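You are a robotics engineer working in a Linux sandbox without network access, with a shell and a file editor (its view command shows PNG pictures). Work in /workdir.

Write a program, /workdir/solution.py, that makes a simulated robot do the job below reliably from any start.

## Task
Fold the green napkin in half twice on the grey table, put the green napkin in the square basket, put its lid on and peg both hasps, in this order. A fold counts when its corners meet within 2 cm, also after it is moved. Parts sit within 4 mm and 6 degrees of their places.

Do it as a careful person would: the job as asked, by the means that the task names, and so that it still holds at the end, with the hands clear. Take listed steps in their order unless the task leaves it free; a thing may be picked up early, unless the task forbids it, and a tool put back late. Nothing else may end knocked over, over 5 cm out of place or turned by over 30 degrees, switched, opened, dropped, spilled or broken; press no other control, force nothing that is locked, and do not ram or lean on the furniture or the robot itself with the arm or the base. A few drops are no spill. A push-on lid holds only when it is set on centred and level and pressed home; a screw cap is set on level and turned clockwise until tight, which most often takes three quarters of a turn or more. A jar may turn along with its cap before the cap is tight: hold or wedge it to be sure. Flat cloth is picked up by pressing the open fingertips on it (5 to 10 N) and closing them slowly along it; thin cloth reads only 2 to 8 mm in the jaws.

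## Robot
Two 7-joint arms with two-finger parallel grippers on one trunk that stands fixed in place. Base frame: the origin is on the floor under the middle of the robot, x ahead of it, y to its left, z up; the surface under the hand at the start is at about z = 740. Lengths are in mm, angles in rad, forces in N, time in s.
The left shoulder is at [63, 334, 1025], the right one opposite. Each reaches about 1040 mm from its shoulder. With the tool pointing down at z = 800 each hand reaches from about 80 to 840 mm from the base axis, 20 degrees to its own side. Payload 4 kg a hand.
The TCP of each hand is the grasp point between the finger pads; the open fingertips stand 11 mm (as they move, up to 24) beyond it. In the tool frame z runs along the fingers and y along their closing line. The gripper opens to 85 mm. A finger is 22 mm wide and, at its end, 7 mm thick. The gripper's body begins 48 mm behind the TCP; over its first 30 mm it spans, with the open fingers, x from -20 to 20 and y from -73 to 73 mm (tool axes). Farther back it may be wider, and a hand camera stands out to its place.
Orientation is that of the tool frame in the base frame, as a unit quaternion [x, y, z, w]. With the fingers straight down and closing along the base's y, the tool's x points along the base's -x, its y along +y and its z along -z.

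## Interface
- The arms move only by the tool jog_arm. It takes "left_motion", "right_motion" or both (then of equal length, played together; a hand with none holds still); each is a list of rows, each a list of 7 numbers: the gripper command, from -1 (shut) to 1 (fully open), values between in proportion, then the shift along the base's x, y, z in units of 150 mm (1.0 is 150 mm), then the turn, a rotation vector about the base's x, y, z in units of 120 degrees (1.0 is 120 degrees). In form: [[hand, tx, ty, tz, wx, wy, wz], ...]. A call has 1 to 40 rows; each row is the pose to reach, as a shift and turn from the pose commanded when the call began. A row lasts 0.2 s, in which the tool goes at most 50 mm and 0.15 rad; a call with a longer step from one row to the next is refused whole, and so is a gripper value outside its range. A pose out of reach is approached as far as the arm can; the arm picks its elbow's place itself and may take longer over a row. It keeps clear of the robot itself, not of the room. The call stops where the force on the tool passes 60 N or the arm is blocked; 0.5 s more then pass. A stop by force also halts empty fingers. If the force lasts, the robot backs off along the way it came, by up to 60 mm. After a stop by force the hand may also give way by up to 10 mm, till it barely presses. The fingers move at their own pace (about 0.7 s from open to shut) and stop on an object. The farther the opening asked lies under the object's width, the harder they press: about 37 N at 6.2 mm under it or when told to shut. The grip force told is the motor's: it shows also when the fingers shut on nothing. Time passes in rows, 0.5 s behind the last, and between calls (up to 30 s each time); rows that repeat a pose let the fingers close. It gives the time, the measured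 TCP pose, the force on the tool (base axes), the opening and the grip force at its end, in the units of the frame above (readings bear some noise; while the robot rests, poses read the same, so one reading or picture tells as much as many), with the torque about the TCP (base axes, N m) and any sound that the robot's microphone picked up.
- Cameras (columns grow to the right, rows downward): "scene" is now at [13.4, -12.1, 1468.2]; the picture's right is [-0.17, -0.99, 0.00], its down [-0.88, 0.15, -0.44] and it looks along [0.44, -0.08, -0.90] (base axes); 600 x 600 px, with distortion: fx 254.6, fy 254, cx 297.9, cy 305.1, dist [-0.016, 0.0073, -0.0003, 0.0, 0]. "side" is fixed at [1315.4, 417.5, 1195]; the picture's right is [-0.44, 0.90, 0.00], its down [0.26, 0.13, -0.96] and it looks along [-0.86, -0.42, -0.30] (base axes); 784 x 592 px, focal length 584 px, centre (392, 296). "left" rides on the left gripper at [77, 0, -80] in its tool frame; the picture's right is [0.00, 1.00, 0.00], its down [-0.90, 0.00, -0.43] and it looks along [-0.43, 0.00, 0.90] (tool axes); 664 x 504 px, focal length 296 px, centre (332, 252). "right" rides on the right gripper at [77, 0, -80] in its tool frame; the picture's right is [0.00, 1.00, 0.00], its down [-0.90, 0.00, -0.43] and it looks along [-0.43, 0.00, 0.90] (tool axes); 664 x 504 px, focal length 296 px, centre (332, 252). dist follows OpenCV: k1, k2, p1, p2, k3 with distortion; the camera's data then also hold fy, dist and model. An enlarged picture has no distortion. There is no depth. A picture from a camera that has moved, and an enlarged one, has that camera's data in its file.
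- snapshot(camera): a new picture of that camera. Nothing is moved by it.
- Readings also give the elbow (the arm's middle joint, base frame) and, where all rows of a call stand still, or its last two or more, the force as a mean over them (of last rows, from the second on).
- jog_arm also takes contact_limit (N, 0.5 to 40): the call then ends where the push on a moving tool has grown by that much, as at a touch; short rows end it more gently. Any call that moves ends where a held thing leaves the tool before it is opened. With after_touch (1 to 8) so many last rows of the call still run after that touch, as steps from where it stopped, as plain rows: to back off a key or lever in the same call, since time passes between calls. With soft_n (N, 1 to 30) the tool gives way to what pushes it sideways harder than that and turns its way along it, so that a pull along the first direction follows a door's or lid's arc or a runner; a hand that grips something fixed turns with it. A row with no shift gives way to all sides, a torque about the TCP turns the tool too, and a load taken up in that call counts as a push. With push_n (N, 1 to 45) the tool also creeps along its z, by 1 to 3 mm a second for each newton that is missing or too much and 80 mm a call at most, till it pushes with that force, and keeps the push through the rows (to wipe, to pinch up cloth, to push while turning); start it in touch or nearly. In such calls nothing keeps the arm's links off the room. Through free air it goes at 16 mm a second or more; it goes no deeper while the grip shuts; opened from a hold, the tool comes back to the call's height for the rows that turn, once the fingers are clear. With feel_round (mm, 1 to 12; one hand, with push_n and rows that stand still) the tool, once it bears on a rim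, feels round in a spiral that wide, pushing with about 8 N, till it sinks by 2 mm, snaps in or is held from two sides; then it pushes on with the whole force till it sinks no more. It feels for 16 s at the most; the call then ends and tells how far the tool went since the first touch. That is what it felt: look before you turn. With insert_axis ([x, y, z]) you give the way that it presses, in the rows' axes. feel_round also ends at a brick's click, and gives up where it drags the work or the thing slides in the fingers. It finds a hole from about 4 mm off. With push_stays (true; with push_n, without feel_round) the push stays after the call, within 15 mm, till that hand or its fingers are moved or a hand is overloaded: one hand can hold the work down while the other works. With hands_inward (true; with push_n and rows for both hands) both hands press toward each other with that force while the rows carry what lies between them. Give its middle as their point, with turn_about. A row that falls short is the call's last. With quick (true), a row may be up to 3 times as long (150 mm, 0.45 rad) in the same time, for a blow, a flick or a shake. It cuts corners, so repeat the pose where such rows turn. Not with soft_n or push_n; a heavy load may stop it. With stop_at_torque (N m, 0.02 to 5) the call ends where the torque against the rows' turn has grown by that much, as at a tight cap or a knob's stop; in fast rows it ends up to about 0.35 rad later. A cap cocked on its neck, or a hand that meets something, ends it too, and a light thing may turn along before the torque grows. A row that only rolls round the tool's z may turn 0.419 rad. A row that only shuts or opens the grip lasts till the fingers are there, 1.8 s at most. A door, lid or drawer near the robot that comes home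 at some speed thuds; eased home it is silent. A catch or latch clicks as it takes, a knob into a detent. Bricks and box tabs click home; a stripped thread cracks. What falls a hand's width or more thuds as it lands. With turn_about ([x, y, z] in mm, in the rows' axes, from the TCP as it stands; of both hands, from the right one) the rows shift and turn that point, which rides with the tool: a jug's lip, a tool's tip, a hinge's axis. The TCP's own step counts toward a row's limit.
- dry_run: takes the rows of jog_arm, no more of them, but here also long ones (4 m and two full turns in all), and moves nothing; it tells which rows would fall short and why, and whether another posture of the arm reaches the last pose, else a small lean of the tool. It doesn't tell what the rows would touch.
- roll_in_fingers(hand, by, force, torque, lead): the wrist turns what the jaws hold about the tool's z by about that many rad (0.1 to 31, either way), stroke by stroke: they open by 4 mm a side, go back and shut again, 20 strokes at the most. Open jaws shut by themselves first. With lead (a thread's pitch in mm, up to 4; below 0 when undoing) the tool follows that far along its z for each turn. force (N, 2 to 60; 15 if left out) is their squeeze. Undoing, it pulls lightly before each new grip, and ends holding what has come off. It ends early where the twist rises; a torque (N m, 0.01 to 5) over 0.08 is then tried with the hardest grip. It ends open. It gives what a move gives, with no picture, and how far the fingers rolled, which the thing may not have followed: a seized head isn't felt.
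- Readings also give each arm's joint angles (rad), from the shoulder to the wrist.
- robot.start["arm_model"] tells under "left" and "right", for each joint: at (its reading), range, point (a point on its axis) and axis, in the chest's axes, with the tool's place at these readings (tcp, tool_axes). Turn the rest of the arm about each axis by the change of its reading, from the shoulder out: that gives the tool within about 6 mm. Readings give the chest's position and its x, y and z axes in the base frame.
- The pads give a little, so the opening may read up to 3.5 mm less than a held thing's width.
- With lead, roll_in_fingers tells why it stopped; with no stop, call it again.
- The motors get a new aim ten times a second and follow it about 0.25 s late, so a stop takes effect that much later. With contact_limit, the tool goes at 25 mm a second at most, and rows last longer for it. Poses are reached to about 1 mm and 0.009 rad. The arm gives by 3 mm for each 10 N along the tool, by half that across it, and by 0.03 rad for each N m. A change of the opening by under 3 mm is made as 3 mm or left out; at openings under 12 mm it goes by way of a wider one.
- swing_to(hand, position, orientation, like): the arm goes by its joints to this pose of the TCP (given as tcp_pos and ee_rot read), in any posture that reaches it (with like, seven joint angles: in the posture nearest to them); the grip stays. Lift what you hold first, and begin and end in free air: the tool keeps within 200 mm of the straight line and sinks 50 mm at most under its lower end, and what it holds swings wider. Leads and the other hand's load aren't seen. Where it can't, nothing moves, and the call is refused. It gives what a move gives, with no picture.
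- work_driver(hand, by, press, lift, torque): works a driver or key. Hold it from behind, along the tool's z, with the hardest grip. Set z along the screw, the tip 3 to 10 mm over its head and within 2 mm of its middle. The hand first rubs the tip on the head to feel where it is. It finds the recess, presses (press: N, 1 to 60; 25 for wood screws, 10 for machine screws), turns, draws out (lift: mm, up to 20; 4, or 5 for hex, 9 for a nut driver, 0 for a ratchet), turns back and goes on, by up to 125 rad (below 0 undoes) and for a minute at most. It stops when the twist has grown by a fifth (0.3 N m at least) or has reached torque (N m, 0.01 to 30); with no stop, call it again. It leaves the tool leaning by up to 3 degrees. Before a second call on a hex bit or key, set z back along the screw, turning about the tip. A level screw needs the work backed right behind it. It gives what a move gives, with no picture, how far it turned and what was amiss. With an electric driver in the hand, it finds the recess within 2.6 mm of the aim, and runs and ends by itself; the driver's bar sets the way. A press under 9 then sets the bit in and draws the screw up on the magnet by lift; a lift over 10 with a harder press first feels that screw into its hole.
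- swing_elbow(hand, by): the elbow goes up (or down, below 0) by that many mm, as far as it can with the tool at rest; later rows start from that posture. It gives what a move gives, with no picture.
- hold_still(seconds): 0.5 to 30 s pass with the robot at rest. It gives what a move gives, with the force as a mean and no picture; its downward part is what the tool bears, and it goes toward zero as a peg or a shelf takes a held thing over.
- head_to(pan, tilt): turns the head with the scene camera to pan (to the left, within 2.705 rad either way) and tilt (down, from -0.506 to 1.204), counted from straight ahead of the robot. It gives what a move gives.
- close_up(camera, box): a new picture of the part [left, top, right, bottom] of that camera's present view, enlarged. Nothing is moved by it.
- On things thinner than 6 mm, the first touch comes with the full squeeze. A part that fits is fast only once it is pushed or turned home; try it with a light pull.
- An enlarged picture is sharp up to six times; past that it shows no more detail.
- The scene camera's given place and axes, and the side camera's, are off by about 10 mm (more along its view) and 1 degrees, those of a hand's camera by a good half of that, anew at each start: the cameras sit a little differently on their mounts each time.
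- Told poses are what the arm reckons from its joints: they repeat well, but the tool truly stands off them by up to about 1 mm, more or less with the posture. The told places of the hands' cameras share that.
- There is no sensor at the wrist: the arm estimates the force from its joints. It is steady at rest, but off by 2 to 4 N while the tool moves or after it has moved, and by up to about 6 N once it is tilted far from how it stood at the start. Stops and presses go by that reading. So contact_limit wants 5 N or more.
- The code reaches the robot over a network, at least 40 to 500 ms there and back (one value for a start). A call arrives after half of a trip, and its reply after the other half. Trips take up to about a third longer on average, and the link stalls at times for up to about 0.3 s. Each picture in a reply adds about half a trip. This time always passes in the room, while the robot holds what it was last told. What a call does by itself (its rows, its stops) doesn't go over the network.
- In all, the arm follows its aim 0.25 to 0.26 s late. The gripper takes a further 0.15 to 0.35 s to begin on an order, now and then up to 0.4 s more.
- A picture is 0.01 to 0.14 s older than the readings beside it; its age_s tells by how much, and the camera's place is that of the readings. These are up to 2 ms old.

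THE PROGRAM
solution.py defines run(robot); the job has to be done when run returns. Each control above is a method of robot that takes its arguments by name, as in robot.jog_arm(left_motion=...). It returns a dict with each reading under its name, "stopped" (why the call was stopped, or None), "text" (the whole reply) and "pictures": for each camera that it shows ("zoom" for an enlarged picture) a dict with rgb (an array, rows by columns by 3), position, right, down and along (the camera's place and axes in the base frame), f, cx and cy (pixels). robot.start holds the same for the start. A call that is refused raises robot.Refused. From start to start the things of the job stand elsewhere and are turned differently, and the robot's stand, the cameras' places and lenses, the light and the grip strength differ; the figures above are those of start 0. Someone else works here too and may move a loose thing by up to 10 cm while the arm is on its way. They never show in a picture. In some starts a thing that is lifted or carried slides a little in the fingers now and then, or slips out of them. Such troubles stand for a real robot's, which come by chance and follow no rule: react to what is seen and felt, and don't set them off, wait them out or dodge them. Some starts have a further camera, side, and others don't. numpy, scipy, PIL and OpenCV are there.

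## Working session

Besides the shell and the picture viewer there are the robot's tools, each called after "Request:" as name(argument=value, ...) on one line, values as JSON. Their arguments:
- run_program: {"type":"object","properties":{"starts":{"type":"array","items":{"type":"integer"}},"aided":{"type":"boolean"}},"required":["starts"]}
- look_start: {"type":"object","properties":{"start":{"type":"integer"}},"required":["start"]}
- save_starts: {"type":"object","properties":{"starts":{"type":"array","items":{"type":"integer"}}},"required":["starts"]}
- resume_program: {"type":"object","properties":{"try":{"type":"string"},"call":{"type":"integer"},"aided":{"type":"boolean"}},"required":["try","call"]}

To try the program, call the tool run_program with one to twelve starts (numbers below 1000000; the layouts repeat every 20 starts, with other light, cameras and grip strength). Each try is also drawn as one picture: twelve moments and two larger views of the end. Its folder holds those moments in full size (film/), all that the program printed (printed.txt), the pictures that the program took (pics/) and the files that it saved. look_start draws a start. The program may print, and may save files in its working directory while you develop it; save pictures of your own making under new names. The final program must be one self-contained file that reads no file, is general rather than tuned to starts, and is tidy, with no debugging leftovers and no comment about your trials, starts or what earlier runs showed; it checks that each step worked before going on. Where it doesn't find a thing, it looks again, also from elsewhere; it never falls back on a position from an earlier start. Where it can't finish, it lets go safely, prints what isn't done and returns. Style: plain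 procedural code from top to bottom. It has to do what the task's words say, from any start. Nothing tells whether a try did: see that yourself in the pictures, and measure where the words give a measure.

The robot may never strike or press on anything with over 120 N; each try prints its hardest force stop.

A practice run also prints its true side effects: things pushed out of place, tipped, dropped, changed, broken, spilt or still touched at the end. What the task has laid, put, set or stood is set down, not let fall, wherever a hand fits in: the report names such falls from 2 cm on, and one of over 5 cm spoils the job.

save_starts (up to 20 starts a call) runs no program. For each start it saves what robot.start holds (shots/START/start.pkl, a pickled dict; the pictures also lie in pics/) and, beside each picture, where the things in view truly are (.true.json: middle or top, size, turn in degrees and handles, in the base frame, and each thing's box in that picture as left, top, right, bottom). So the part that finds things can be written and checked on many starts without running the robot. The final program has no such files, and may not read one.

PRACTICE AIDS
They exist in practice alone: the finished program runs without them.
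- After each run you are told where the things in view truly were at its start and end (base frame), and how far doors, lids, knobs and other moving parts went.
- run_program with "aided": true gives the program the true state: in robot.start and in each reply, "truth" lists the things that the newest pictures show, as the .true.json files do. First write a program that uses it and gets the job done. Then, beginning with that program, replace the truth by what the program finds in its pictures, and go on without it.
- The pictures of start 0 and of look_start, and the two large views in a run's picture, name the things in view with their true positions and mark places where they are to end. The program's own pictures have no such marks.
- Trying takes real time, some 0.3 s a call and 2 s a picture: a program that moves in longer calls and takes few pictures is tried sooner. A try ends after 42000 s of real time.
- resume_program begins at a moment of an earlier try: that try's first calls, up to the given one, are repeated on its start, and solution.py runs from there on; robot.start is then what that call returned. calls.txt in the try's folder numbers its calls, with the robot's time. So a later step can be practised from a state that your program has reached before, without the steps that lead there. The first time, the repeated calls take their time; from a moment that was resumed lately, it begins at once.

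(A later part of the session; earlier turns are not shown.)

```bash
cd /workdir && grep -n "on_pattern\|FOLD_SHIFT\|CHECK_SHIFT\|pattern" prog/*.py && wc -l prog/*.py && diff -r prog prog_081 | head -30
```

```text
prog/a_base.py:27:CHECK = 47.5          # period of the napkin's pattern
prog/a_base.py:28:CHECK_SHIFT = 14.75   # from the middle of a green check to the napkin's middle, either way
prog/a_base.py:294:    """The shift and turn of a hand camera with which its pictures of a flat patterned thing agree best."""
prog/b_see.py:109:def on_pattern(pic, guess, yaw, spot, pattern, z):
prog/b_see.py:121:        guess = guess + nearest(green + pattern + spot, 0, CHECK) @ axes_of(yaw)
prog/d_cloth.py:244:def read_pattern(views, corners):
prog/d_cloth.py:245:    """By the checks: where the napkin's corners and the middles of its edges belong, and how its pattern lies."""
prog/d_cloth.py:249:    for pattern in CORNERS * CHECK_SHIFT:
prog/d_cloth.py:250:        places = np.array([on_pattern(views["left" if spot[1] > 0 else "right"], guess, lie_of(corners), spot * NAPKIN / 2, pattern, TABLE_Z + 2)[0]
prog/d_cloth.py:252:        readings.append((np.abs(places - guesses).sum(), places[:4], places[4:], pattern))
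prog/d_cloth.py:261:    """Spreads the napkin till it lies flat with its corners out. Gives its corners, its edges' middles and its pattern.
prog/d_cloth.py:264:    The cloth gives more along one diagonal, so it is also turned till its pattern lies the way that the folds need.
prog/d_cloth.py:272:            corners, middles, pattern = read_pattern(views, outline)
prog/d_cloth.py:276:            log('FLAT missing', J(missing), 'sides', J(sides), 'skew %.0f' % skew, J(corners), J(pattern))  #D
prog/d_cloth.py:282:                if pattern[0] * pattern[1] < 0:
prog/d_cloth.py:289:                    return corners, middles, pattern
prog/e_fold.py:42:def fold_twice(robot, corners, middles, pattern, slack):
prog/e_fold.py:45:    middles = middles - FOLD_SHIFT * unit(lie_of(corners))
prog/e_fold.py:50:    expected = hold["middle"] + (155 + FOLD_SHIFT, (corners[0] - middles[[1, 3]].mean(0)) @ unit(heading(middles[3] - middles[1])))
prog/e_fold.py:54:    top, contrast = on_pattern(pic, expected, 0, CORNERS[0] * NAPKIN / 2, pattern, TABLE_Z + 4)
prog/e_fold.py:61:    roll(robot, pivot, hold["span"] / 2, 2 if pattern[0] > 0 else 6.5)
prog/e_fold.py:67:def corners_meet(pic, rim, ahead, pattern, level, limit):
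prog/e_fold.py:71:    top, contrast = on_pattern(pic, outline[0] - 8 * unit(lie + np.pi / 4), lie + np.pi, CORNERS[2] * NAPKIN / 2, pattern, level + 7)
prog/e_fold.py:149:def lies_well(robot, pattern, slack):
prog/e_fold.py:160:            return corners_meet(pic, rim, ahead, pattern, TABLE_Z + 5, 16 + slack)
prog/e_fold.py:185:def stow_packet(robot, pattern, slack):
prog/e_fold.py:191:        if not (depth and inside(outlines(scene["basket"])[0], outline[2]) < -80 and corners_meet(views["left"], rim, 0, pattern, TABLE_Z, 13 + slack)):
prog/e_fold.py:198:        if lies_well(robot, pattern, slack):
prog/e_fold.py:214:        corners, middles, pattern = flatten(robot, liking)
prog/e_fold.py:215:        folds = fold_twice(robot, corners, middles, pattern, attempt)
prog/e_fold.py:216:        if folds == 2 and stow_packet(robot, pattern, attempt):
   319 prog/a_base.py
   122 prog/b_see.py
   140 prog/c_things.py
   299 prog/d_cloth.py
    52 prog/dbg.py
   219 prog/e_fold.py
   176 prog/f_shut.py
    43 prog/v_a.py
     4 prog/v_b.py
    15 prog/x_1.py
     2 prog/x_10.py
     6 prog/x_11.py
    31 prog/x_12.py
    20 prog/x_13.py
     3 prog/x_14.py
    22 prog/x_2.py
    26 prog/x_3.py
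    18 prog/x_4.py
    15 prog/x_5.py
    17 prog/x_6.py
    14 prog/x_7.py
    17 prog/x_8.py
     5 prog/x_9.py
    63 prog/x_haul.py
   193 prog/x_lib.py
    12 prog/x_states.py
    78 prog/x_tmp.py
  1931 total
diff -r prog/a_base.py prog_081/a_base.py
28a29
> FOLD_SHIFT = 5.0      # the first fold is taken this much short of the middle, as the second one draws its near half out
```

```bash
cd /workdir && cat prog/a_base.py prog/b_see.py
```

```text
"""Folds the green napkin twice, puts it in the square basket, puts the lid on and pegs both hasps.

Lengths are in mm in the base frame. The hand cameras do all the finding.
"""
import itertools
import re

import cv2
import numpy as np
from scipy.ndimage import map_coordinates
from scipy.optimize import least_squares
from scipy.spatial.transform import Rotation

HANDS = ("left", "right")
SIDE = {"left": 1, "right": -1}
SHOULDER = {"left": np.array([60.0, 335.0, 1025.0]), "right": np.array([60.0, -335.0, 1025.0])}
UP = np.array([0.0, 0.0, 1.0])
TIP = 24.3            # from the TCP to the shut fingertips
WRIST = 309.5         # from the TCP back to the wrist's middle
TABLE_Z = 740.0
LID_Z = 752.0         # top of the lid on the table
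RIM_Z = 800.0         # top of the basket
SHUT_Z = 804.0        # top of the lid on the basket
BASKET = 236.0        # side of the basket and of its lid
HASP = 135.0          # from their middle to a hasp's hole
NAPKIN = 352.0
CHECK = 47.5          # period of the napkin's pattern
CHECK_SHIFT = 14.75   # from the middle of a green check to the napkin's middle, either way
FOLD_LEAN = 0.45      # how far the hands lean back as they lay the first fold down
CORNERS = np.array([[1, 1], [1, -1], [-1, -1], [-1, 1]])  # far left, far right, near right, near left

now = {}
grip = {"left": 85.0, "right": 85.0}
camera = {hand: dict(error=np.zeros(6), white=None) for hand in HANDS}
scene = {}
dice = np.random.default_rng(1)


class Failed(Exception):
    """A step that can't be finished."""


# ---------------------------------------------------------------- geometry

def at(xy, z):
    return np.array([xy[0], xy[1], z], float)


def unit(angle):
    return np.array([np.cos(angle), np.sin(angle)])


def axes_of(yaw):
    """Rows: the way along yaw and the way to its left."""
    return np.array([unit(yaw), unit(yaw + np.pi / 2)])


def heading(v):
    return np.arctan2(v[1], v[0])


def length(v):
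    return np.linalg.norm(v, axis=-1)


def nearest(value, to, period):
    return to + (value - to + period / 2) % period - period / 2


def rectangle(centre, yaw, long, wide):
    return centre + CORNERS * (long / 2, wide / 2) @ axes_of(yaw)


def outlines(thing):
    """The square of the basket or the lid, and the strip that takes in its hasps."""
    return [rectangle(*thing, BASKET, BASKET), rectangle(*thing, 2 * HASP + 34, 44)]


def inside(polygon, point):
    """How far the point lies inside the polygon; below 0 outside."""
    return cv2.pointPolygonTest(polygon.astype(np.float32), tuple(map(float, point)), True)


def area(polygon):
    return cv2.contourArea(polygon.astype(np.float32))


# ---------------------------------------------------------------- moving

def note(reply):
    now.update({key: value for key, value in reply.items() if key != "pictures"})
    return reply


def where(hand):
    return np.array(now[hand + "_tcp_pos"], float)


def facing(hand):
    return Rotation.from_quat(now[hand + "_ee_rot"])


def gap(hand):
    return now[hand + "_gripper_width"]


def tip_of(hand):
    return where(hand) + TIP * facing(hand).apply(UP)


def yaw_of(hand):
    return heading(facing(hand).apply([1, 0, 0]))


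def leaning(lean):
    return Rotation.from_rotvec([-lean[1], lean[0], 0])


def tool(yaw, lean=(0, 0)):
    """Fingers down, the camera toward yaw, the wrist leaning by lean (rad along x and y)."""
    return leaning(lean) * Rotation.from_euler("xz", [np.pi, yaw])


def bearing(hand, xy):
    return heading(xy[:2] - SHOULDER[hand][:2])


def reaches(hand, pos, rot):
    return 272 < length(pos - WRIST * rot.apply(UP) - SHOULDER[hand]) < 718


def pose(hand, tip, rot):
    """The pose with the shut fingertips at tip, leaning from rot only as far as the arm's reach needs."""
    wrist = tip - (TIP + WRIST) * rot.apply(UP) - SHOULDER[hand]
    way = unit(heading(wrist)) * (1 if length(wrist) < 500 else -1)
    for extra in np.arange(0, 1.2, 0.03):
        leant = leaning(extra * way) * rot
        if reaches(hand, tip - TIP * leant.apply(UP), leant):
            break
    return tip - TIP * leant.apply(UP), leant


def play(robot, tracks, cloth=False, **options):
    """Sends rows of (position, orientation, opening) for one hand or both, in as many calls as they need.

    Cloth that sags in the jaws reads like a thing that has left them, so with cloth that stop is passed over.
    """
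    while True:
        for_first = [max(length(t[0][0] - where(h)) / 49, (t[0][1] * facing(h).inv()).magnitude() / 0.145) for h, t in tracks.items()]
        shares = np.linspace(0, 1, int(max(for_first)) + 2)[1:-1]
        for hand, track in tracks.items():
            pos, rot, width = track[0]
            turn = (rot * facing(hand).inv()).as_rotvec()
            track[:0] = [(where(hand) + s * (pos - where(hand)), Rotation.from_rotvec(s * turn) * facing(hand), width) for s in shares]
        turned = np.max([[(rot * facing(h).inv()).magnitude() for _, rot, _ in t[:40]] for h, t in tracks.items()], axis=0)
        count = np.argmax(np.r_[turned > 2.8, True])
        motions = {hand + "_motion": [[float(np.clip(width / 42.5 - 1, -1, 1)), *((pos - where(hand)) / 150).tolist(),
                                       *((rot * facing(hand).inv()).as_rotvec() / np.radians(120)).tolist()]
                                      for pos, rot, width in track[:count]] for hand, track in tracks.items()}
        stopped = note(robot.jog_arm(**motions, **options))["stopped"]
        grip.update({hand: track[count - 1][2] for hand, track in tracks.items()})
        if stopped: log('stopped', stopped[:120])  #D
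        if stopped and not (cloth and "left the tool" in stopped):
            return stopped
        if stopped:
            count = int(re.search(r"row (\d+)", stopped)[1])
        tracks = {hand: track[count:] for hand, track in tracks.items()}
        if not any(tracks.values()):
            return None


def move(robot, speed=230.0, **goals):
    """Goes through each hand's list of (position, orientation, opening); None or nothing keeps a value.

    The hands turn the way round that their wrists allow. Gives the reason of a stop, else None.
    """
    options = {key: goals.pop(key) for key in list(goals) if key not in HANDS}
    state = {hand: (where(hand), facing(hand), grip[hand]) for hand in goals}
    tracks = {hand: [] for hand in goals}
    for leg in zip(*goals.values()):
        ends, turns, rows = {}, {}, 1
        for hand, goal in zip(goals, leg):
            ends[hand] = tuple(old if new is None else new for old, new in zip(state[hand], (*goal, None, None)))
            easy = tool(bearing(hand, (state[hand][0] + ends[hand][0]) / 2))
            turns[hand] = easy, (state[hand][1] * easy.inv()).as_rotvec(), (ends[hand][1] * easy.inv()).as_rotvec()
            rows = max(rows, length(ends[hand][0] - state[hand][0]) / (0.2 * speed), length(turns[hand][2] - turns[hand][1]) / 0.135)
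        for hand, (easy, a, b) in turns.items():
            for s in np.linspace(0, 1, int(np.ceil(rows)) + 1)[1:]:
                tracks[hand].append((state[hand][0] + s * (ends[hand][0] - state[hand][0]), Rotation.from_rotvec(a + s * (b - a)) * easy, ends[hand][2]))
        state = ends
    stopped = play(robot, tracks, **options)
    short(state, stopped, options)  #D
    return stopped


def stand_ready(robot, hand):
    """Swings the arm up over the table with its elbow high, unless it stands so. In that posture the arms have most room."""
    joints = now[hand + "_joint angles"]
    if joints[1] > 0.05 and abs(joints[2]) < 0.7 and abs(joints[4]) < 0.7:
        return
    log('SWING', hand, J(joints, 1))  #D
    pos, rot = np.array([530.0, SIDE[hand] * 310, 1060]), tool(0)
    if where(hand)[2] < 920:
        move(robot, **{hand: [pose(hand, at(tip_of(hand), 920), facing(hand))]})
    try:
        note(robot.swing_to(hand=hand, position=pos.tolist(), orientation=rot.as_quat().tolist(), like=[0, 0.4, 0, 1.4, 0, 1.3, 0]))
    except robot.Refused:
        log('REFUSED')  #D
        move(robot, **{hand: [(pos, rot)]})


def step_aside(robot, hand):
    move(robot, **{hand: [(at(where(hand), max(where(hand)[2], 930)),), (at((480, scene["lane"] + SIDE[hand] * 380), 1030), tool(0))]})


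# ---------------------------------------------------------------- seeing

def corrected(pic, error):
    """The picture with its camera shifted (mm) and turned (rad) in its own axes."""
    axes = np.array([pic["right"], pic["down"], pic["along"]]).T
    right, down, along = (axes @ Rotation.from_rotvec(error[3:]).as_matrix()).T
    return dict(pic, position=pic["position"] + axes @ error[:3], right=right, down=down, along=along)


def white_in(pic):
    """The colour that the grey table has in this picture."""
    rgb = pic["rgb"][:290].reshape(-1, 3) + 3.0
    ratios = rgb / rgb[:, 1:2]
    return np.median(ratios[(rgb[:, 1] > 70) & (np.abs(ratios - (0.93, 1, 1.05)) < 0.2).all(1)], axis=0)


def photo(robot, hand):
    pic = note(robot.snapshot(camera=hand))["pictures"][hand]
    keep(pic, hand)  #D
    if camera[hand]["white"] is None:
        camera[hand]["white"] = white_in(pic)
    return dict(corrected(pic, camera[hand]["error"]), white=camera[hand]["white"])


def look_down(robot, hand, xy, z, yaw=0.0):
    """A picture from straight above xy, which the open fingers leave free."""
    move(robot, **{hand: [pose(hand, at(xy - 55 * unit(yaw), z - TIP), tool(yaw, -0.2 * unit(yaw))) + (85,)]})
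    return photo(robot, hand)


def project(pic, points):
    d = points - pic["position"]
    depth = np.maximum(d @ pic["along"], 1)
    return np.stack([pic["cx"] + pic["f"] * (d @ pic["right"]) / depth, pic["cy"] + pic["f"] * (d @ pic["down"]) / depth], -1)


def on_plane(pic, uv, z):
    rays = np.outer(uv[:, 0] - pic["cx"], pic["right"]) + np.outer(uv[:, 1] - pic["cy"], pic["down"]) + pic["f"] * np.asarray(pic["along"])
    return (pic["position"] + rays * ((z - pic["position"][2]) / rays[:, 2])[:, None])[:, :2]


def top_view(pic, centre, half, z, step=1.0, yaw=0.0):
    """The picture laid on the level z round centre: rows along yaw, columns to its left."""
    steps = np.arange(-half, half + step / 2, step)
    xy = centre + np.stack(np.meshgrid(steps, steps, indexing="ij"), -1) @ axes_of(yaw)
    uv = project(pic, np.dstack([xy, np.full(xy.shape[:2], z)])).astype(np.float32) - 0.5
    return cv2.remap(pic["rgb"], uv[..., 0], uv[..., 1], cv2.INTER_LINEAR)


def tints(pic, *view):
    """Red and blue against green in a top view; both are 1 for the table and for whatever is too dark to tell."""
    rgb = (cv2.GaussianBlur(top_view(pic, *view).astype(np.float32), (0, 0), 1) + 3) / pic["white"]
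    lit = rgb.max(2) > 28
    return np.where(lit, rgb[..., 0] / rgb[..., 1], 1), np.where(lit, rgb[..., 2] / rgb[..., 1], 1)


def disc(radius):
    return cv2.getStructuringElement(cv2.MORPH_ELLIPSE, (2 * radius + 1, 2 * radius + 1))


def opened(mask, radius):
    return cv2.morphologyEx(mask.astype(np.uint8), cv2.MORPH_OPEN, disc(radius))


def paint(shape, polygons):
    mask = np.zeros(shape, np.uint8)
    for polygon in polygons:
        cv2.fillConvexPoly(mask, cv2.convexHull(np.round(polygon[:, ::-1]).astype(np.int32)), 1)
    return mask


def patches(mask, centre, step=1.0):
    """The outlines in the mask of a top view, the largest first."""
    contours = cv2.findContours(mask.astype(np.uint8), cv2.RETR_EXTERNAL, cv2.CHAIN_APPROX_NONE)[0]
    return sorted((centre + (c[:, 0, ::-1] - (len(mask) - 1) / 2) * step for c in contours), key=area, reverse=True)


def mount_error(pics, centre, z):
    """The shift and turn of a hand camera with which its pictures of a flat patterned thing agree best."""
    sift = cv2.SIFT_create(1500, contrastThreshold=0.01)
    found = []
    for pic in pics:
        keys, looks = sift.detectAndCompute(cv2.cvtColor(top_view(pic, centre, 200, z, 0.8), cv2.COLOR_RGB2GRAY), None)
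        xy = (np.array([key.pt[::-1] for key in keys]) - 0.25) * 0.8 - 200 + centre
        uv = project(pic, np.c_[xy, np.full(len(xy), z)])
        seen = (uv > 8).all(1) & (uv < (656, 295)).all(1)
        found.append((uv[seen], xy[seen], looks[seen]))
    pairs = []
    for i, j in zip(*np.tril_indices(len(pics), -1)):
        best = cv2.BFMatcher().knnMatch(found[i][2], found[j][2], k=2)
        a, b = np.array([(p.queryIdx, p.trainIdx) for p, q in best if p.distance < 0.75 * q.distance], int).reshape(-1, 2).T
        near = length(found[i][1][a] - found[j][1][b]) < 45
        pairs.append((i, j, found[i][0][a[near]], found[j][0][b[near]]))

    def misses(error):
        cams = [corrected(pic, error) for pic in pics]
        return np.concatenate([(on_plane(cams[i], a, z) - on_plane(cams[j], b, z)).ravel() for i, j, a, b in pairs])

    error = np.zeros(6)
    for scale in (6, 2, 0.5):
        error = least_squares(misses, error, loss="cauchy", f_scale=scale, x_scale=[1, 1, 1, 0.003, 0.003, 0.003]).x
    agree = length(misses(error).reshape(-1, 2)) < 1.5
    log('CAL', error.round(3).tolist(), agree.sum(), len(agree))  #D
    return error if agree.sum() > 60 and agree.mean() > 0.5 else None


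# ---------------------------------------------------------------- finding the basket, the lid and the pegs

def is_tan(red, blue):
    return (red > 0.98) & (red < 1.8) & (blue > 0.48) & (blue < 0.85) & (red - blue > 0.2)


def is_brown(red, blue):
    return (red > 1.3) & (red < 1.85) & (red + blue > 2.1)


def plaited_in(pic, guess, top):
    """Fits a plaited square at the level top. Gives its (middle, way to a hasp), its side and the share of its edge seen."""
    red, blue = tints(pic, guess, 320, top)
    tan = cv2.GaussianBlur(is_tan(red, blue).astype(np.float32), (0, 0), 2.5)
    best = -np.inf
    for yaw in np.radians(np.arange(0, 90, 3)):
        inner, edge, outer = (paint((131, 131), [rectangle(65, yaw, side / 3, side / 3)]).astype(np.float32) for side in (190, BASKET, 275))
        scores = cv2.matchTemplate(tan[2::3, 2::3], 2 * edge - inner - outer, cv2.TM_CCORR)
        if scores.max() > best:
            best, fit = scores.max(), [*(3 * np.array(np.unravel_index(scores.argmax(), scores.shape)) + 197), yaw, BASKET]

    def misses(fit):
        along = np.r_[-110:-25:4, 26:111:4]
        points = np.concatenate([fit[:2] + np.c_[np.full(len(along), fit[3] / 2), along] @ axes_of(fit[2] + k * np.pi / 2) for k in range(4)])
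        return map_coordinates(tan, points.T, order=1) - 0.5

    fit = least_squares(misses, fit, loss="cauchy", f_scale=0.15, x_scale=[1, 1, 0.01, 1]).x
    brown = is_brown(red, blue)
    hasps = [(paint(brown.shape, [rectangle(fit[:2], yaw, 2 * HASP + 34, 34)]) & brown).sum() for yaw in (fit[2], fit[2] + np.pi / 2)]
    yaw = nearest(fit[2] + np.argmax(hasps) * np.pi / 2, 0, np.pi)
    return (guess + fit[:2] - 320, yaw), fit[3], np.mean(np.abs(misses(fit)) < 0.25)


def is_red(red, blue):
    return (red > 1.5) & (blue > np.maximum(1.26 - red / 4, 0.72))


def middle_of(patch):
    moments = cv2.moments(patch.astype(np.float32))
    return np.array([moments["m10"], moments["m01"]]) / moments["m00"]


def knob_in(pic, guess, z):
    """The middle of the round brown patch that has plaiting all round it, or None."""
    red, blue = tints(pic, guess, 160, z, 0.5)
    for patch in patches(opened(is_brown(red, blue), 8), guess, 0.5):
        if 250 < area(patch) < 1300:
            ring = 2 * (middle_of(patch) + 34 * unit(np.arange(0, 2 * np.pi, 0.2)).T - guess + 160)
            if map_coordinates(is_tan(red, blue).astype(float), ring.T, order=0).mean() > 0.85:
                return middle_of(patch)
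    return None


def pegs_in(pic, centre, half, z):
    """For each red peg, the middle of its head at the level z and the way from there to the end of its shank."""
    red, blue = tints(pic, centre, half, z, 0.5)
    pegs = []
    for patch in patches(opened(is_red(red, blue), 4), centre, 0.5):
        if 250 < area(patch) < 1300:
            points = middle_of(patch) + np.mgrid[-20:20:0.7, -20:20:0.7].reshape(2, -1).T
            depths = np.array([inside(patch, point) for point in points])
            head = points[depths > depths.max() - 1].mean(0)
            reach = length(patch - head)
            pegs.append((head, patch[reach > reach.max() - 2].mean(0) - head))
    return pegs


# ---------------------------------------------------------------- finding the napkin

def cloth_in(pic, centre, half, z):
    """The green checks and the yellow stripes between them in a top view, with the gaps that glare leaves closed."""
    red, blue = tints(pic, centre, half, z)
    green = opened((red < 0.68) & (blue < 0.93), 1)
    yellow = blue < np.where(red > 1.1, 0.5, 0.68)
    return cv2.morphologyEx(opened(green | yellow & cv2.dilate(green, disc(26)), 2), cv2.MORPH_CLOSE, disc(7))


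def edge_line(rim, a, b):
    """A point and the direction of the outline's straight edge that runs from near a to near b."""
    along, across = axes_of(heading(b - a))
    near = rim[((rim - a) @ along > 25) & ((rim - b) @ along < -25) & (np.abs((rim - a) @ across) < 25)]
    if len(near) < 20:
        return a, along
    vx, vy, x, y = cv2.fitLine(near.astype(np.float32), cv2.DIST_HUBER, 1, 0.01, 0.01).ravel()
    return np.array([x, y]), np.array([vx, vy])


def crossing(a, b):
    return a[0] + a[1] * np.linalg.lstsq(np.c_[a[1], -b[1]], b[0] - a[0], rcond=None)[0][0]


def corners_of(rim, ahead=0.0):
    """The corners of a four-sided outline, in the order of CORNERS for one who looks along ahead."""
    centre, size, angle = cv2.minAreaRect(rim.astype(np.float32))
    yaw = nearest(np.radians(angle), ahead, np.pi / 2)
    box = rectangle(np.array(centre), yaw, *(size if abs(np.cos(yaw - np.radians(angle))) > 0.5 else size[::-1]))
    edges = [edge_line(rim, box[i - 1], box[i]) for i in range(4)]
    return np.array([crossing(edges[i], edges[(i + 1) % 4]) for i in range(4)])


def lie_of(corners):
    """The way from the near edge to the far one."""
    ahead, left = CORNERS.T @ corners
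    return heading(ahead + (left[1], -left[0]))


def on_pattern(pic, guess, yaw, spot, pattern, z):
    """Finds a spot of the napkin, counted from its middle along yaw and across, by the checks beside it.

    The checks repeat, so the guess must be right within half of their period. Gives the place and their contrast.
    """
    count = 48
    wave = np.exp(2j * np.pi * (np.arange(count) - (count - 1) / 2) / count)
    inset = 34 * spot / (NAPKIN / 2)
    for _ in range(2):
        red = tints(pic, guess - inset @ axes_of(yaw), CHECK * (count - 1) / count / 2, z, CHECK / count, yaw)[0]
        stripes = -np.array([red.mean(1) @ wave, red.mean(0) @ wave]) / count
        green = np.angle(stripes) * CHECK / (2 * np.pi) - inset
        guess = guess + nearest(green + pattern + spot, 0, CHECK) @ axes_of(yaw)
    return guess, np.abs(stripes).min()
```

```bash
cd /workdir && cat prog/c_things.py prog/d_cloth.py
```

```text
# ---------------------------------------------------------------- looking round, and making room

def find_plaited(robot, hand, top):
    """The middle of the outermost plaited thing on this hand's side of the table."""
    for x, y in ((540, 260), (440, 420), (660, 380), (560, 80)):
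        centre = np.array([x, SIDE[hand] * y])
        tan = opened(is_tan(*tints(look_down(robot, hand, centre, 1090), centre, 420, top, 2)), 2)
        found = [middle_of(cv2.convexHull(patch.astype(np.float32))) for patch in patches(tan, centre, 2) if 0.4 < area(patch) / BASKET ** 2 < 2]
        if found:
            return max(found, key=lambda middle: SIDE[hand] * middle[1])
    raise Failed("the lid or the basket is not in sight")


def calibrate(robot):
    """Finds the lid and the basket, and from several views of them how the hand cameras sit on their mounts."""
    for _ in range(3):
        scene.update(lid=(find_plaited(robot, "left", LID_Z), 0), basket=(find_plaited(robot, "right", RIM_Z), 0))
        targets = {"left": (scene["lid"][0], LID_Z), "right": (scene["basket"][0], TABLE_Z + 5)}
        pics = {hand: [] for hand in HANDS}
        for x, y, z, yaw in ((-70, 0, 1030, 0), (0, 70, 960, -1.2), (30, 0, 900, 0), (0, -70, 960, 1.3)):
            move(robot, **{h: [pose(h, at(targets[h][0] + (x, SIDE[h] * y), z), tool(SIDE[h] * yaw))] for h in HANDS})
            for hand in HANDS:
                pics[hand].append(corrected(photo(robot, hand), np.zeros(6)))
        errors = {hand: mount_error(pics[hand], *targets[hand]) for hand in HANDS}
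        if all(error is not None for error in errors.values()):
            for hand in HANDS:
                camera[hand]["error"] = errors[hand]
            return
    raise Failed("the hand cameras' views do not agree")


def locate(robot, hand, name, top, looks=5):
    """Finds the basket or the lid anew from above. Gives the picture if it lies level with its top at that height."""
    guess, yaw = scene[name]
    for look in range(looks):
        pic = look_down(robot, hand, guess, 1075, nearest(yaw, 0, np.pi / 2))
        thing, side, seen = plaited_in(pic, guess, top)
        log('LOCATE', name, top, J(thing[0], 1), '%.1f side %.1f seen %.2f' % (np.degrees(thing[1]), side, seen), truth(name))  #D
        if seen > 0.3:
            guess, yaw = scene[name] = thing
        else:
            guess = scene[name][0] + 130 * unit(2.1 * look)
        if seen > 0.75 and abs(side - BASKET - 2) < 5 and length(guess - pic["position"][:2]) < 50:
            return pic
    return None


def locate_basket(robot):
    pic = locate(robot, "right", "basket", RIM_Z)
    if pic is None:
        raise Failed("the basket is not in sight")
    return pic


def holes():
    centre, yaw = scene["lid"]
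    return [centre + side * HASP * unit(yaw) for side in (-1, 1)]


def loose_in(pic, centre, half, z):
    """The pegs in a picture that are not in a hasp."""
    pegged = on_plane(pic, project(pic, np.array([at(hole, SHUT_Z + 12) for hole in holes()])), z)
    return [peg for peg in pegs_in(pic, centre, half, z) if length(pegged - peg[0]).min() > 12]


def loose_pegs(robot, count):
    """Looks round the basket till it has seen so many loose pegs. Gives their heads."""
    found = []
    for shift in ((-200, 0), (-200, 200), (-200, -180), (0, 250), (0, 0), (200, 100), (200, -150), (0, -250), (0, 500)):
        centre = scene["basket"][0] + shift
        seen = [head for head, _ in loose_in(look_down(robot, "right", centre, 1040), centre, 320, TABLE_Z + 34)]
        found += [head for head in seen if all(length(head - other) > 32 for other in found)]
        if len(found) >= count:
            log('PEGS', J(found), truth('peg'))  #D
            return found
    raise Failed("a peg is not in sight")


def carry_lid(robot, hand, xy, yaw, top):
    """Takes the lid by its knob and sets it down at xy and yaw with its top at that height. Tells if it came to rest there."""
    centre, turn = scene["lid"][0], nearest(yaw - scene["lid"][1], 0, np.pi)
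    facing_first = (bearing(hand, centre) + bearing(hand, xy) - turn) / 2
    knob = knob_in(look_down(robot, hand, centre, 940, facing_first), centre, LID_Z + 22)
    log('KNOB', None if knob is None else J(knob - centre, 1))  #D
    if knob is None or length(knob - centre) > 25:
        scene["lid"] = (centre if knob is None else knob, scene["lid"][1])
        return False
    knob = centre if length(knob - centre) < 4 else knob
    move(robot, **{hand: [(at(knob, 870), tool(facing_first), 50)]})
    move(robot, contact_limit=6, **{hand: [(at(knob, LID_Z + 14),)]})
    move(robot, **{hand: [(where(hand) + 8 * UP,), (None, None, 0)]})
    taken = where(hand)[2]
    rep('knob', [hand])  #D
    down = False
    if 20 < gap(hand) < 30:
        level = TIP + 5 + top
        high = max(taken, level) + 25
        move(robot, **{hand: [(at(knob, high),), (at(xy, high), tool(facing_first + turn))]})
        down = gap(hand) > 20 and set_down(robot, hand, xy, level)
        if top > LID_Z and gap(hand) > 20 and not down:
            move(robot, **{hand: [(at(where(hand), high),), (at(knob, high), tool(facing_first)), (at(knob, taken + 12),)]})
            set_down(robot, hand, knob, taken)
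        scene["lid"] = (where(hand)[:2], scene["lid"][1] + yaw_of(hand) - facing_first)
    move(robot, **{hand: [(None, None, 55), (at(where(hand), 900),)]})
    return down


def set_down(robot, hand, xy, level):
    """Lowers what the hand holds till it bears, and feels it home if that is above the level. Tells if it got there."""
    move(robot, contact_limit=6, **{hand: [(at(xy, level - 8),)]})
    rep('touch %.1f' % (where(hand)[2] - level), [hand])  #D
    for _ in range(2):
        if where(hand)[2] < level + 2.2 or where(hand)[2] > level + 28 or level < RIM_Z:
            break
        play(robot, {hand: [(where(hand), facing(hand), 0)] * 3}, push_n=9, feel_round=4, insert_axis=[0, 0, -1])
        play(robot, {hand: [(where(hand) + 3 * UP, facing(hand), 0)]})
        move(robot, contact_limit=6, **{hand: [(at(where(hand), level - 8),)]})
        rep('felt %.1f' % (where(hand)[2] - level), [hand])  #D
    return where(hand)[2] < level + 2.2


def shift_lid(robot, hand, xy, yaw, will_do):
    """Moves the lid on the table toward xy and yaw, till its place will do."""
    for _ in range(5):
        if locate(robot, hand, "lid", LID_Z, 3) and will_do(scene["lid"]):
            return
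        carry_lid(robot, hand, xy, yaw, LID_Z)
    raise Failed("the lid could not be moved")


def clear_lane(robot):
    """Sets a lane for the napkin beside the basket and the pegs, and moves the lid out of it."""
    locate_basket(robot)
    pegs = np.array(loose_pegs(robot, 2))
    scene["near"] = min(scene.get("near", np.inf), pegs[:, 0].min() - 25)
    scene["lane"] = lane = max(np.vstack(outlines(scene["basket"]))[:, 1].max(), pegs[:, 1].max() + 30) + 215
    shift_lid(robot, "left", np.array([max(scene["lid"][0][0], 420), lane + 215 + BASKET / 2]), 0,
              lambda lid: np.vstack(outlines(lid))[:, 1].min() > lane + 205)


# ---------------------------------------------------------------- handling cloth

def two_hands(left, right):
    """A hold: the middle of two fingertip places, their span and their line from right to left. The cameras face outward."""
    return dict(hands=HANDS, middle=(left + right) / 2, span=length(left - right), line=nearest(heading(left - right), np.pi / 2, 2 * np.pi), turned=["right"])


def one_hand(hand, spot, yaw):
    return dict(hands=(hand,), middle=spot, span=0, line=yaw, turned=[])


def poses_of(hold, z, lean=(0, 0), width=None, **changes):
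    """Each hand's pose in a hold, with its fingertips at the height z."""
    hold = {**hold, **changes}
    poses = {}
    for hand in hold["hands"]:
        out = SIDE[hand] * unit(hold["line"]) * (hold["span"] > 0)
        rot = tool(hold["line"] + np.pi * (hand in hold["turned"]), lean + 0.03 * out)
        poses[hand] = pose(hand, at(hold["middle"] + hold["span"] / 2 * out, z), rot) + (width,)
    return poses


def carry(robot, steps, **options):
    return move(robot, cloth=True, **{hand: [poses[hand] for poses in steps] for hand in steps[0]}, **options)


def bring(robot, hold, z, middle, line, top, lean=(0, 0)):
    """Lifts the held cloth from z to top while it turns and goes to its new place."""
    carry(robot, [poses_of(hold, z + (top - z) * rise, s * np.array(lean), middle=hold["middle"] + s * (middle - hold["middle"]),
                           line=hold["line"] + s * (line - hold["line"])) for s, rise in ((0.25, 0.4), (0.5, 0.75), (0.75, 1), (1, 1))])
    hold.update(middle=middle, line=line)


def stroke(robot, hold, rows, **options):
    """Both hands alike: rows of a shift from where they stand and an opening."""
    return play(robot, {h: [(where(h) + shift, facing(h), width) for shift, width in rows] for h in hold["hands"]}, cloth=True, **options)


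def shortening(width):
    """How much the fingertips draw back at this opening."""
    return 57.15 - np.sqrt(57.15 ** 2 - (width / 2 - 5) ** 2)


def holds_cloth(hold):
    return min(map(gap, hold["hands"])) > 1.3


def let_go(robot, hold):
    """Lowers whatever is held to the table, opens and rises."""
    move(robot, cloth=True, **{h: [pose(h, at(tip_of(h), TABLE_Z + 22), tool(yaw_of(h))), (None, None, 50), (None,), pose(h, at(tip_of(h), 860), tool(yaw_of(h)))]
                               for h in hold["hands"]})


def pinch(robot, hold, width, level=TABLE_Z):
    """Presses the open fingertips on the cloth, gathers a ridge between them and takes hold of it."""
    steps = [poses_of(hold, z, width=width) for z in (level + 90, level + 4 - shortening(width))]
    if carry(robot, steps) or any(length(where(hand) - goal[0]) > 25 for hand, goal in steps[1].items()):
        stroke(robot, hold, [(40 * UP, width), (80 * UP, width)])
        return False
    stroke(robot, hold, [(0 * UP, w) for w in np.r_[[width] * 4, np.linspace(width, 14, int((width - 14) / 6) + 1)]], push_n=9)
    stroke(robot, hold, [(8 * UP, 17)])
    stroke(robot, hold, [(0 * UP, 0)])
    if max(map(gap, hold["hands"])) > 9:
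        note(robot.hold_still(seconds=1))
    rep('PINCH')  #D
    if not holds_cloth(hold):
        let_go(robot, hold)
        return False
    return True


def set_free(robot, hand):
    """Opens a little and draws the fingers back along themselves, so that the cloth stays as it lies."""
    back = -45 * facing(hand).apply(UP)
    move(robot, speed=120, **{hand: [(None, None, 22), (None,), (where(hand) + back,), pose(hand, tip_of(hand) + back + 50 * UP, tool(yaw_of(hand)))]})


# ---------------------------------------------------------------- spreading the napkin

def survey(robot, aside=0.0):
    """The napkin's outline as both hands see it from above the lane, and their pictures."""
    for shift in [(0, aside)] * 3 + [(150, 0), (0, -200), (0, 200), (-120, 0)]:
        centre = np.array([480, scene["lane"]]) + shift
        for hand in HANDS:
            stand_ready(robot, hand)
        move(robot, **{h: [pose(h, at(centre + (0, SIDE[h] * 130), 1026), tool(SIDE[h] * np.pi / 2)) + (50,)] for h in HANDS})
        views = {hand: photo(robot, hand) for hand in HANDS}
        cloth, other = np.zeros((2, 661, 661), bool)
        for hand, half in (("left", np.s_[:, 330:]), ("right", np.s_[:, :330])):
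            red, blue = tints(views[hand], centre, 330, LID_Z)
            other[half] = (opened(is_tan(red, blue), 14) | opened(is_red(red, blue), 6))[half]
            cloth[half] = cloth_in(views[hand], centre, 330, TABLE_Z + 1)[half]
        if any(np.abs(patch[:, 1] - scene["lane"]).min() < 185 and patch[:, 0].max() > scene["near"] for patch in patches(other, centre)):
            log('INTRUDER')  #D
            clear_lane(robot)
            continue
        rims = patches(cloth, centre)
        if rims and area(rims[0]) > 0.1 * NAPKIN ** 2:
            return rims[0], views
    raise Failed("the napkin is not in sight")


def find_edge(robot):
    """The table may be used up to the pegs, and on to its near edge if the robot's dark base shows past that."""
    views = survey(robot)[1]
    xs = scene["near"] + np.arange(-235, 16)
    tops = [top_view(views[hand], np.array([xs[125], scene["lane"] + SIDE[hand] * 135]), 125, TABLE_Z).max(2) for hand in HANDS]
    dark = np.hstack([opened(top < 0.45 * np.median(top[-15:]), 4) for top in tops]).mean(1) > 0.1
    if dark[85:].any():
        scene["near"] = min(scene["near"], xs[dark].max() + 15)
    log('NEAR', scene['near'])  #D


def sides_of(rim, liking):
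    """Pairs of the outline's tips with the way out across them, the likeliest edge of the napkin first."""
    tips = cv2.approxPolyDP(cv2.convexHull(rim.astype(np.float32)), 8, True)[:, 0]
    sides = []
    for i, j in zip(*np.triu_indices(len(tips), 1)):
        a, b = sorted((tips[i], tips[j]), key=lambda tip: -tip[1])
        way = unit(heading(a - b) + np.pi / 2)
        way *= np.sign(way @ (a - rim.mean(0)))
        bulge = ((rim - a) @ way).max()
        dent = -min(0, *(inside(rim, point) for point in np.linspace(a, b, 12)))
        crooked = [np.mean([abs(inside(rim, tip - s * way)) for s in (25, 50, 75, 100, 125)]) for tip in (a, b)]
        score = min(length(a - b), NAPKIN - 14) - 1.2 * bulge - 0.6 * dent - 1.5 * np.minimum(crooked, 25).sum() + dice.normal(0, 6)
        score = a @ unit(0.95) + b @ unit(-0.95) if liking is None else score + liking(way)
        if 150 < length(a - b) < NAPKIN + 31:
            sides.append((score, a, b, way, max(crooked) + bulge < 14))
    return [side[1:] for side in sorted(sides, key=lambda side: -side[0])]


def pinch_spots(rim, line, footprint):
    """For each hand the places that it reaches with both fingers on the cloth and clear of the basket and the lid."""
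    origin, axes = rim.mean(0), axes_of(line)
    cloth = cv2.fillPoly(np.zeros((601, 601), np.uint8), [np.round((rim - origin) @ axes.T + 300)[:, ::-1].astype(np.int32)], 1)
    blocked = paint(cloth.shape, [(polygon - origin) @ axes.T + 300 for polygon in outlines(scene["lid"]) + outlines(scene["basket"])])
    fits = cv2.erode(cloth, np.ones(footprint, np.uint8)) > cv2.dilate(blocked, np.ones((75, 135), np.uint8))
    spots = origin + (np.argwhere(fits) - 300) @ axes
    return {h: spots[(spots[:, 0] > scene["near"] + 32) & (np.abs(length(spots - SHOULDER[h][:2]) - 488) < 224)] for h in HANDS}


def edge_hold(rim, liking):
    """A hold on the two ends of an edge, and whether that edge will face ahead (1) or back (-1)."""
    for a, b, way, clean in sides_of(rim, liking):
        spots = pinch_spots(rim, heading(a - b), (27, 75) if clean else (17, 65))
        if not all(map(len, spots.values())):
            continue
        for tips in sorted([(a, b), (b, a)], key=lambda tips: (tips[1] - tips[0]) @ (0.6 * np.sign(way[1]), 1)):
            found = np.array([spots[hand][length(spots[hand] - tip).argmin()] for hand, tip in zip(HANDS, tips)])
            hold = two_hands(*found)
            inward = {h for h, spot in zip(HANDS, found) if np.pi / 2 + SIDE[h] * (hold["line"] - np.pi / 2 - bearing(h, spot)) > 2.7}
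            hold["turned"] = inward ^ {"right"}
            if length(found - tips).max() < 105 and hold["span"] > (190 if inward else 130) and np.sin(hold["line"]) > -0.35:
                return hold, np.sign(way @ unit(hold["line"] - np.pi / 2))
    return None


def tip_hold(rim, way, footprint=(17, 65)):
    """A hold for one hand on the cloth's farthest part along way, and whether that faces ahead or back."""
    spots = pinch_spots(rim, np.pi / 2, footprint)
    for hand in HANDS[::1 if rim.mean(0)[1] + 100 * way[1] > 0 else -1]:
        if len(spots[hand]):
            hold = one_hand(hand, spots[hand][np.argmax(spots[hand] @ way)], np.pi / 2)
            return dict(hold, turned=["right"]), np.sign(way[0])
    return None


def away_from_fold(rim):
    """The way in from the outline's longest side, which in a doubled napkin is likely its fold."""
    tips = cv2.approxPolyDP(cv2.convexHull(rim.astype(np.float32)), 15, True)[:, 0]
    i = length(tips - np.roll(tips, 1, 0)).argmax()
    way = unit(heading(tips[i] - tips[i - 1]) + np.pi / 2)
    return way * np.sign(way @ (rim.mean(0) - tips[i]))


def pull_taut(robot, hold, z):
    """Draws the hands apart till the edge between them is taut. Gives the hold, which is one hand's if the other has lost it."""
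    carry(robot, [poses_of(hold, z, span=345)], contact_limit=5)
    if holds_cloth(hold):
        return dict(hold, span=length(tip_of("left") - tip_of("right")) - 5)
    empty, hand = sorted(HANDS, key=gap)
    log('LOST', empty)  #D
    move(robot, **{empty: [(None, None, 50)]})
    step_aside(robot, empty)
    return dict(hold, hands=(hand,), span=0)


def draw_out(robot, hold, ahead, z):
    """Hangs the held napkin up, pulls its edge taut and draws it out flat along the lane.

    Drawn ahead by two hands, it first hangs down before the table, whose edge strips curled corners open.
    """
    lane, near = scene["lane"], scene["near"]
    start = max(near + 495, 780) if ahead < 0 else np.clip(near - 70, 150, 235) if hold["span"] else 325
    hold["span"] *= 0.98
    carry(robot, [poses_of(hold, z)])
    bring(robot, hold, z, np.array([start, lane]), np.pi / 2, 1090)
    if hold["span"]:
        hold = pull_taut(robot, hold, 1090)
    if ahead < 0:
        path, end = [(start - 45, 1055), (start - 125, 1010)], max(near + 95, 365)
    elif hold["span"]:
        path, end = [(start, 970), (start + 65, 915), (start + 165, 835), (start + 265, 780)], max(near + 290, 635)
    else:
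        path, end = [(325, 1090), (370, 1055), (450, 1010)], 725
    path += [(end, 770), (end, 760), (end - ahead * 18, 744)]
    carry(robot, [poses_of(hold, z, middle=np.array([x, lane])) for x, z in path], speed=200)
    rep('laid')  #D
    rows = [(0, 0)] * 4 + [(w / 2, w) for w in (14, 23, 32, 41, 50)] + [(x, 50) for x in (40, 55, 70)]
    stroke(robot, hold, [(np.array([ahead * x, 0, -shortening(max(w, 10))]), w) for x, w in rows], push_n=9)
    rep('swept')  #D
    stroke(robot, hold, [(25 * UP, 50), (60 * UP, 50)])


def spread(robot, hold, ahead):
    log('HOLD', hold['hands'], J(hold['middle']), 'span %.0f line %.2f' % (hold['span'], hold['line']), hold['turned'], ahead)  #D
    for idle in set(HANDS) - set(hold["hands"]):
        step_aside(robot, idle)
    if not pinch(robot, hold, 50):
        return False
    draw_out(robot, hold, ahead, 800)
    return True


def press(robot, hold):
    """Presses the shut fingertips on the cloth, which takes a curl out."""
    if not carry(robot, [poses_of(hold, TABLE_Z + z, width=0) for z in (47, 17, 4)]):
        stroke(robot, hold, [(0 * UP, 0)] * 4, push_n=9)
    rep('PRESS', hold['hands'])  #D
    stroke(robot, hold, [(20 * UP, 0), (45 * UP, 0)])


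def four_sided(rim):
    """The corners of the outline if it is about the square of the whole napkin, else None."""
    corners = corners_of(rim)
    sides = length(corners - np.roll(corners, 1, 0)) - NAPKIN
    stray = max(abs(inside(rim, point)) for i in range(4) for point in np.linspace(corners[i - 1], corners[i], 21)[3:-3])
    log('SHAPE area %.2f' % (area(rim) / NAPKIN ** 2), J(sides), 'stray %.0f' % stray, truth('napkin'))  #D
    return corners if np.abs(sides).max() < 24 and stray < 10 else None


def read_pattern(views, corners):
    """By the checks: where the napkin's corners and the middles of its edges belong, and how its pattern lies."""
    spots = np.r_[CORNERS, (CORNERS + np.roll(CORNERS, -1, 0)) / 2]
    guesses = np.r_[corners, (corners + np.roll(corners, -1, 0)) / 2]
    readings = []
    for pattern in CORNERS * CHECK_SHIFT:
        places = np.array([on_pattern(views["left" if spot[1] > 0 else "right"], guess, lie_of(corners), spot * NAPKIN / 2, pattern, TABLE_Z + 2)[0]
                           for guess, spot in zip(guesses, spots)])
        readings.append((np.abs(places - guesses).sum(), places[:4], places[4:], pattern))
    return min(readings, key=lambda reading: reading[0])[1:]


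def toward(way, bonus):
    return lambda out: bonus * (out @ way > 0.8)


def flatten(robot, liking):
    """Spreads the napkin till it lies flat with its corners out. Gives its corners, its edges' middles and its pattern.

    A tucked corner is turned to the near side and drawn over the table's edge; if it stays, it is turned on.
    The cloth gives more along one diagonal, so it is also turned till its pattern lies the way that the folds need.
    """
    shares, tucked = [], None
    for _ in range(36):
        if now['t'] > V['limit']: raise Failed('time')  #D
        rim, views = survey(robot)
        outline = four_sided(rim)
        if outline is not None:
            corners, middles, pattern = read_pattern(views, outline)
            missing = np.array([-inside(rim, point) for point in np.r_[corners, middles]])
            sides = length(corners - np.roll(corners, 1, 0))
            skew = length(corners[0] - corners[2]) - length(corners[1] - corners[3])  #D
            log('FLAT missing', J(missing), 'sides', J(sides), 'skew %.0f' % skew, J(corners), J(pattern))  #D
            if np.abs(missing[4:]).max() < 8 and missing[:4].max() > 9:
                again, tucked = tucked == missing[:4].argmax(), missing[:4].argmax()
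                far, side = CORNERS[tucked]
                liking = toward((0, dice.choice((-1, 1))) if again else (0, side) if far > 0 else (1, 0), 200)
            elif np.abs(missing).max() < 9:
                if pattern[0] * pattern[1] < 0:
                    liking = toward((0, 1 if scene["lane"] < 0 else -1), 200)
                elif tucked is not None:
                    inward, tucked = (corners.mean(0) - corners) * 0.05, None
                    press(robot, two_hands(corners[3] + inward[3], corners[2] + inward[2]))
                    continue
                elif sides.min() > NAPKIN - 15 and np.abs(corners[:, 1] - scene["lane"]).max() < 212:
                    return corners, middles, pattern
        shares.append(area(rim) / NAPKIN ** 2)
        plan = None
        if len(shares) >= 3 and max(shares[-3:]) < 0.58 and min(shares[-2:]) > 0.37:
            plan, shares = tip_hold(rim, away_from_fold(rim), (71, 111)), []
        plan = plan or edge_hold(rim, liking) or tip_hold(rim, unit(dice.uniform(-np.pi, np.pi)))
        if plan and spread(robot, *plan):
            liking = toward((plan[1], 0), -70)
        elif plan and (liking or len(shares) > 1):
            liking = toward(plan[1] * unit(plan[0]["line"] - np.pi / 2), -100)
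    raise Failed("the napkin would not lie flat")
```

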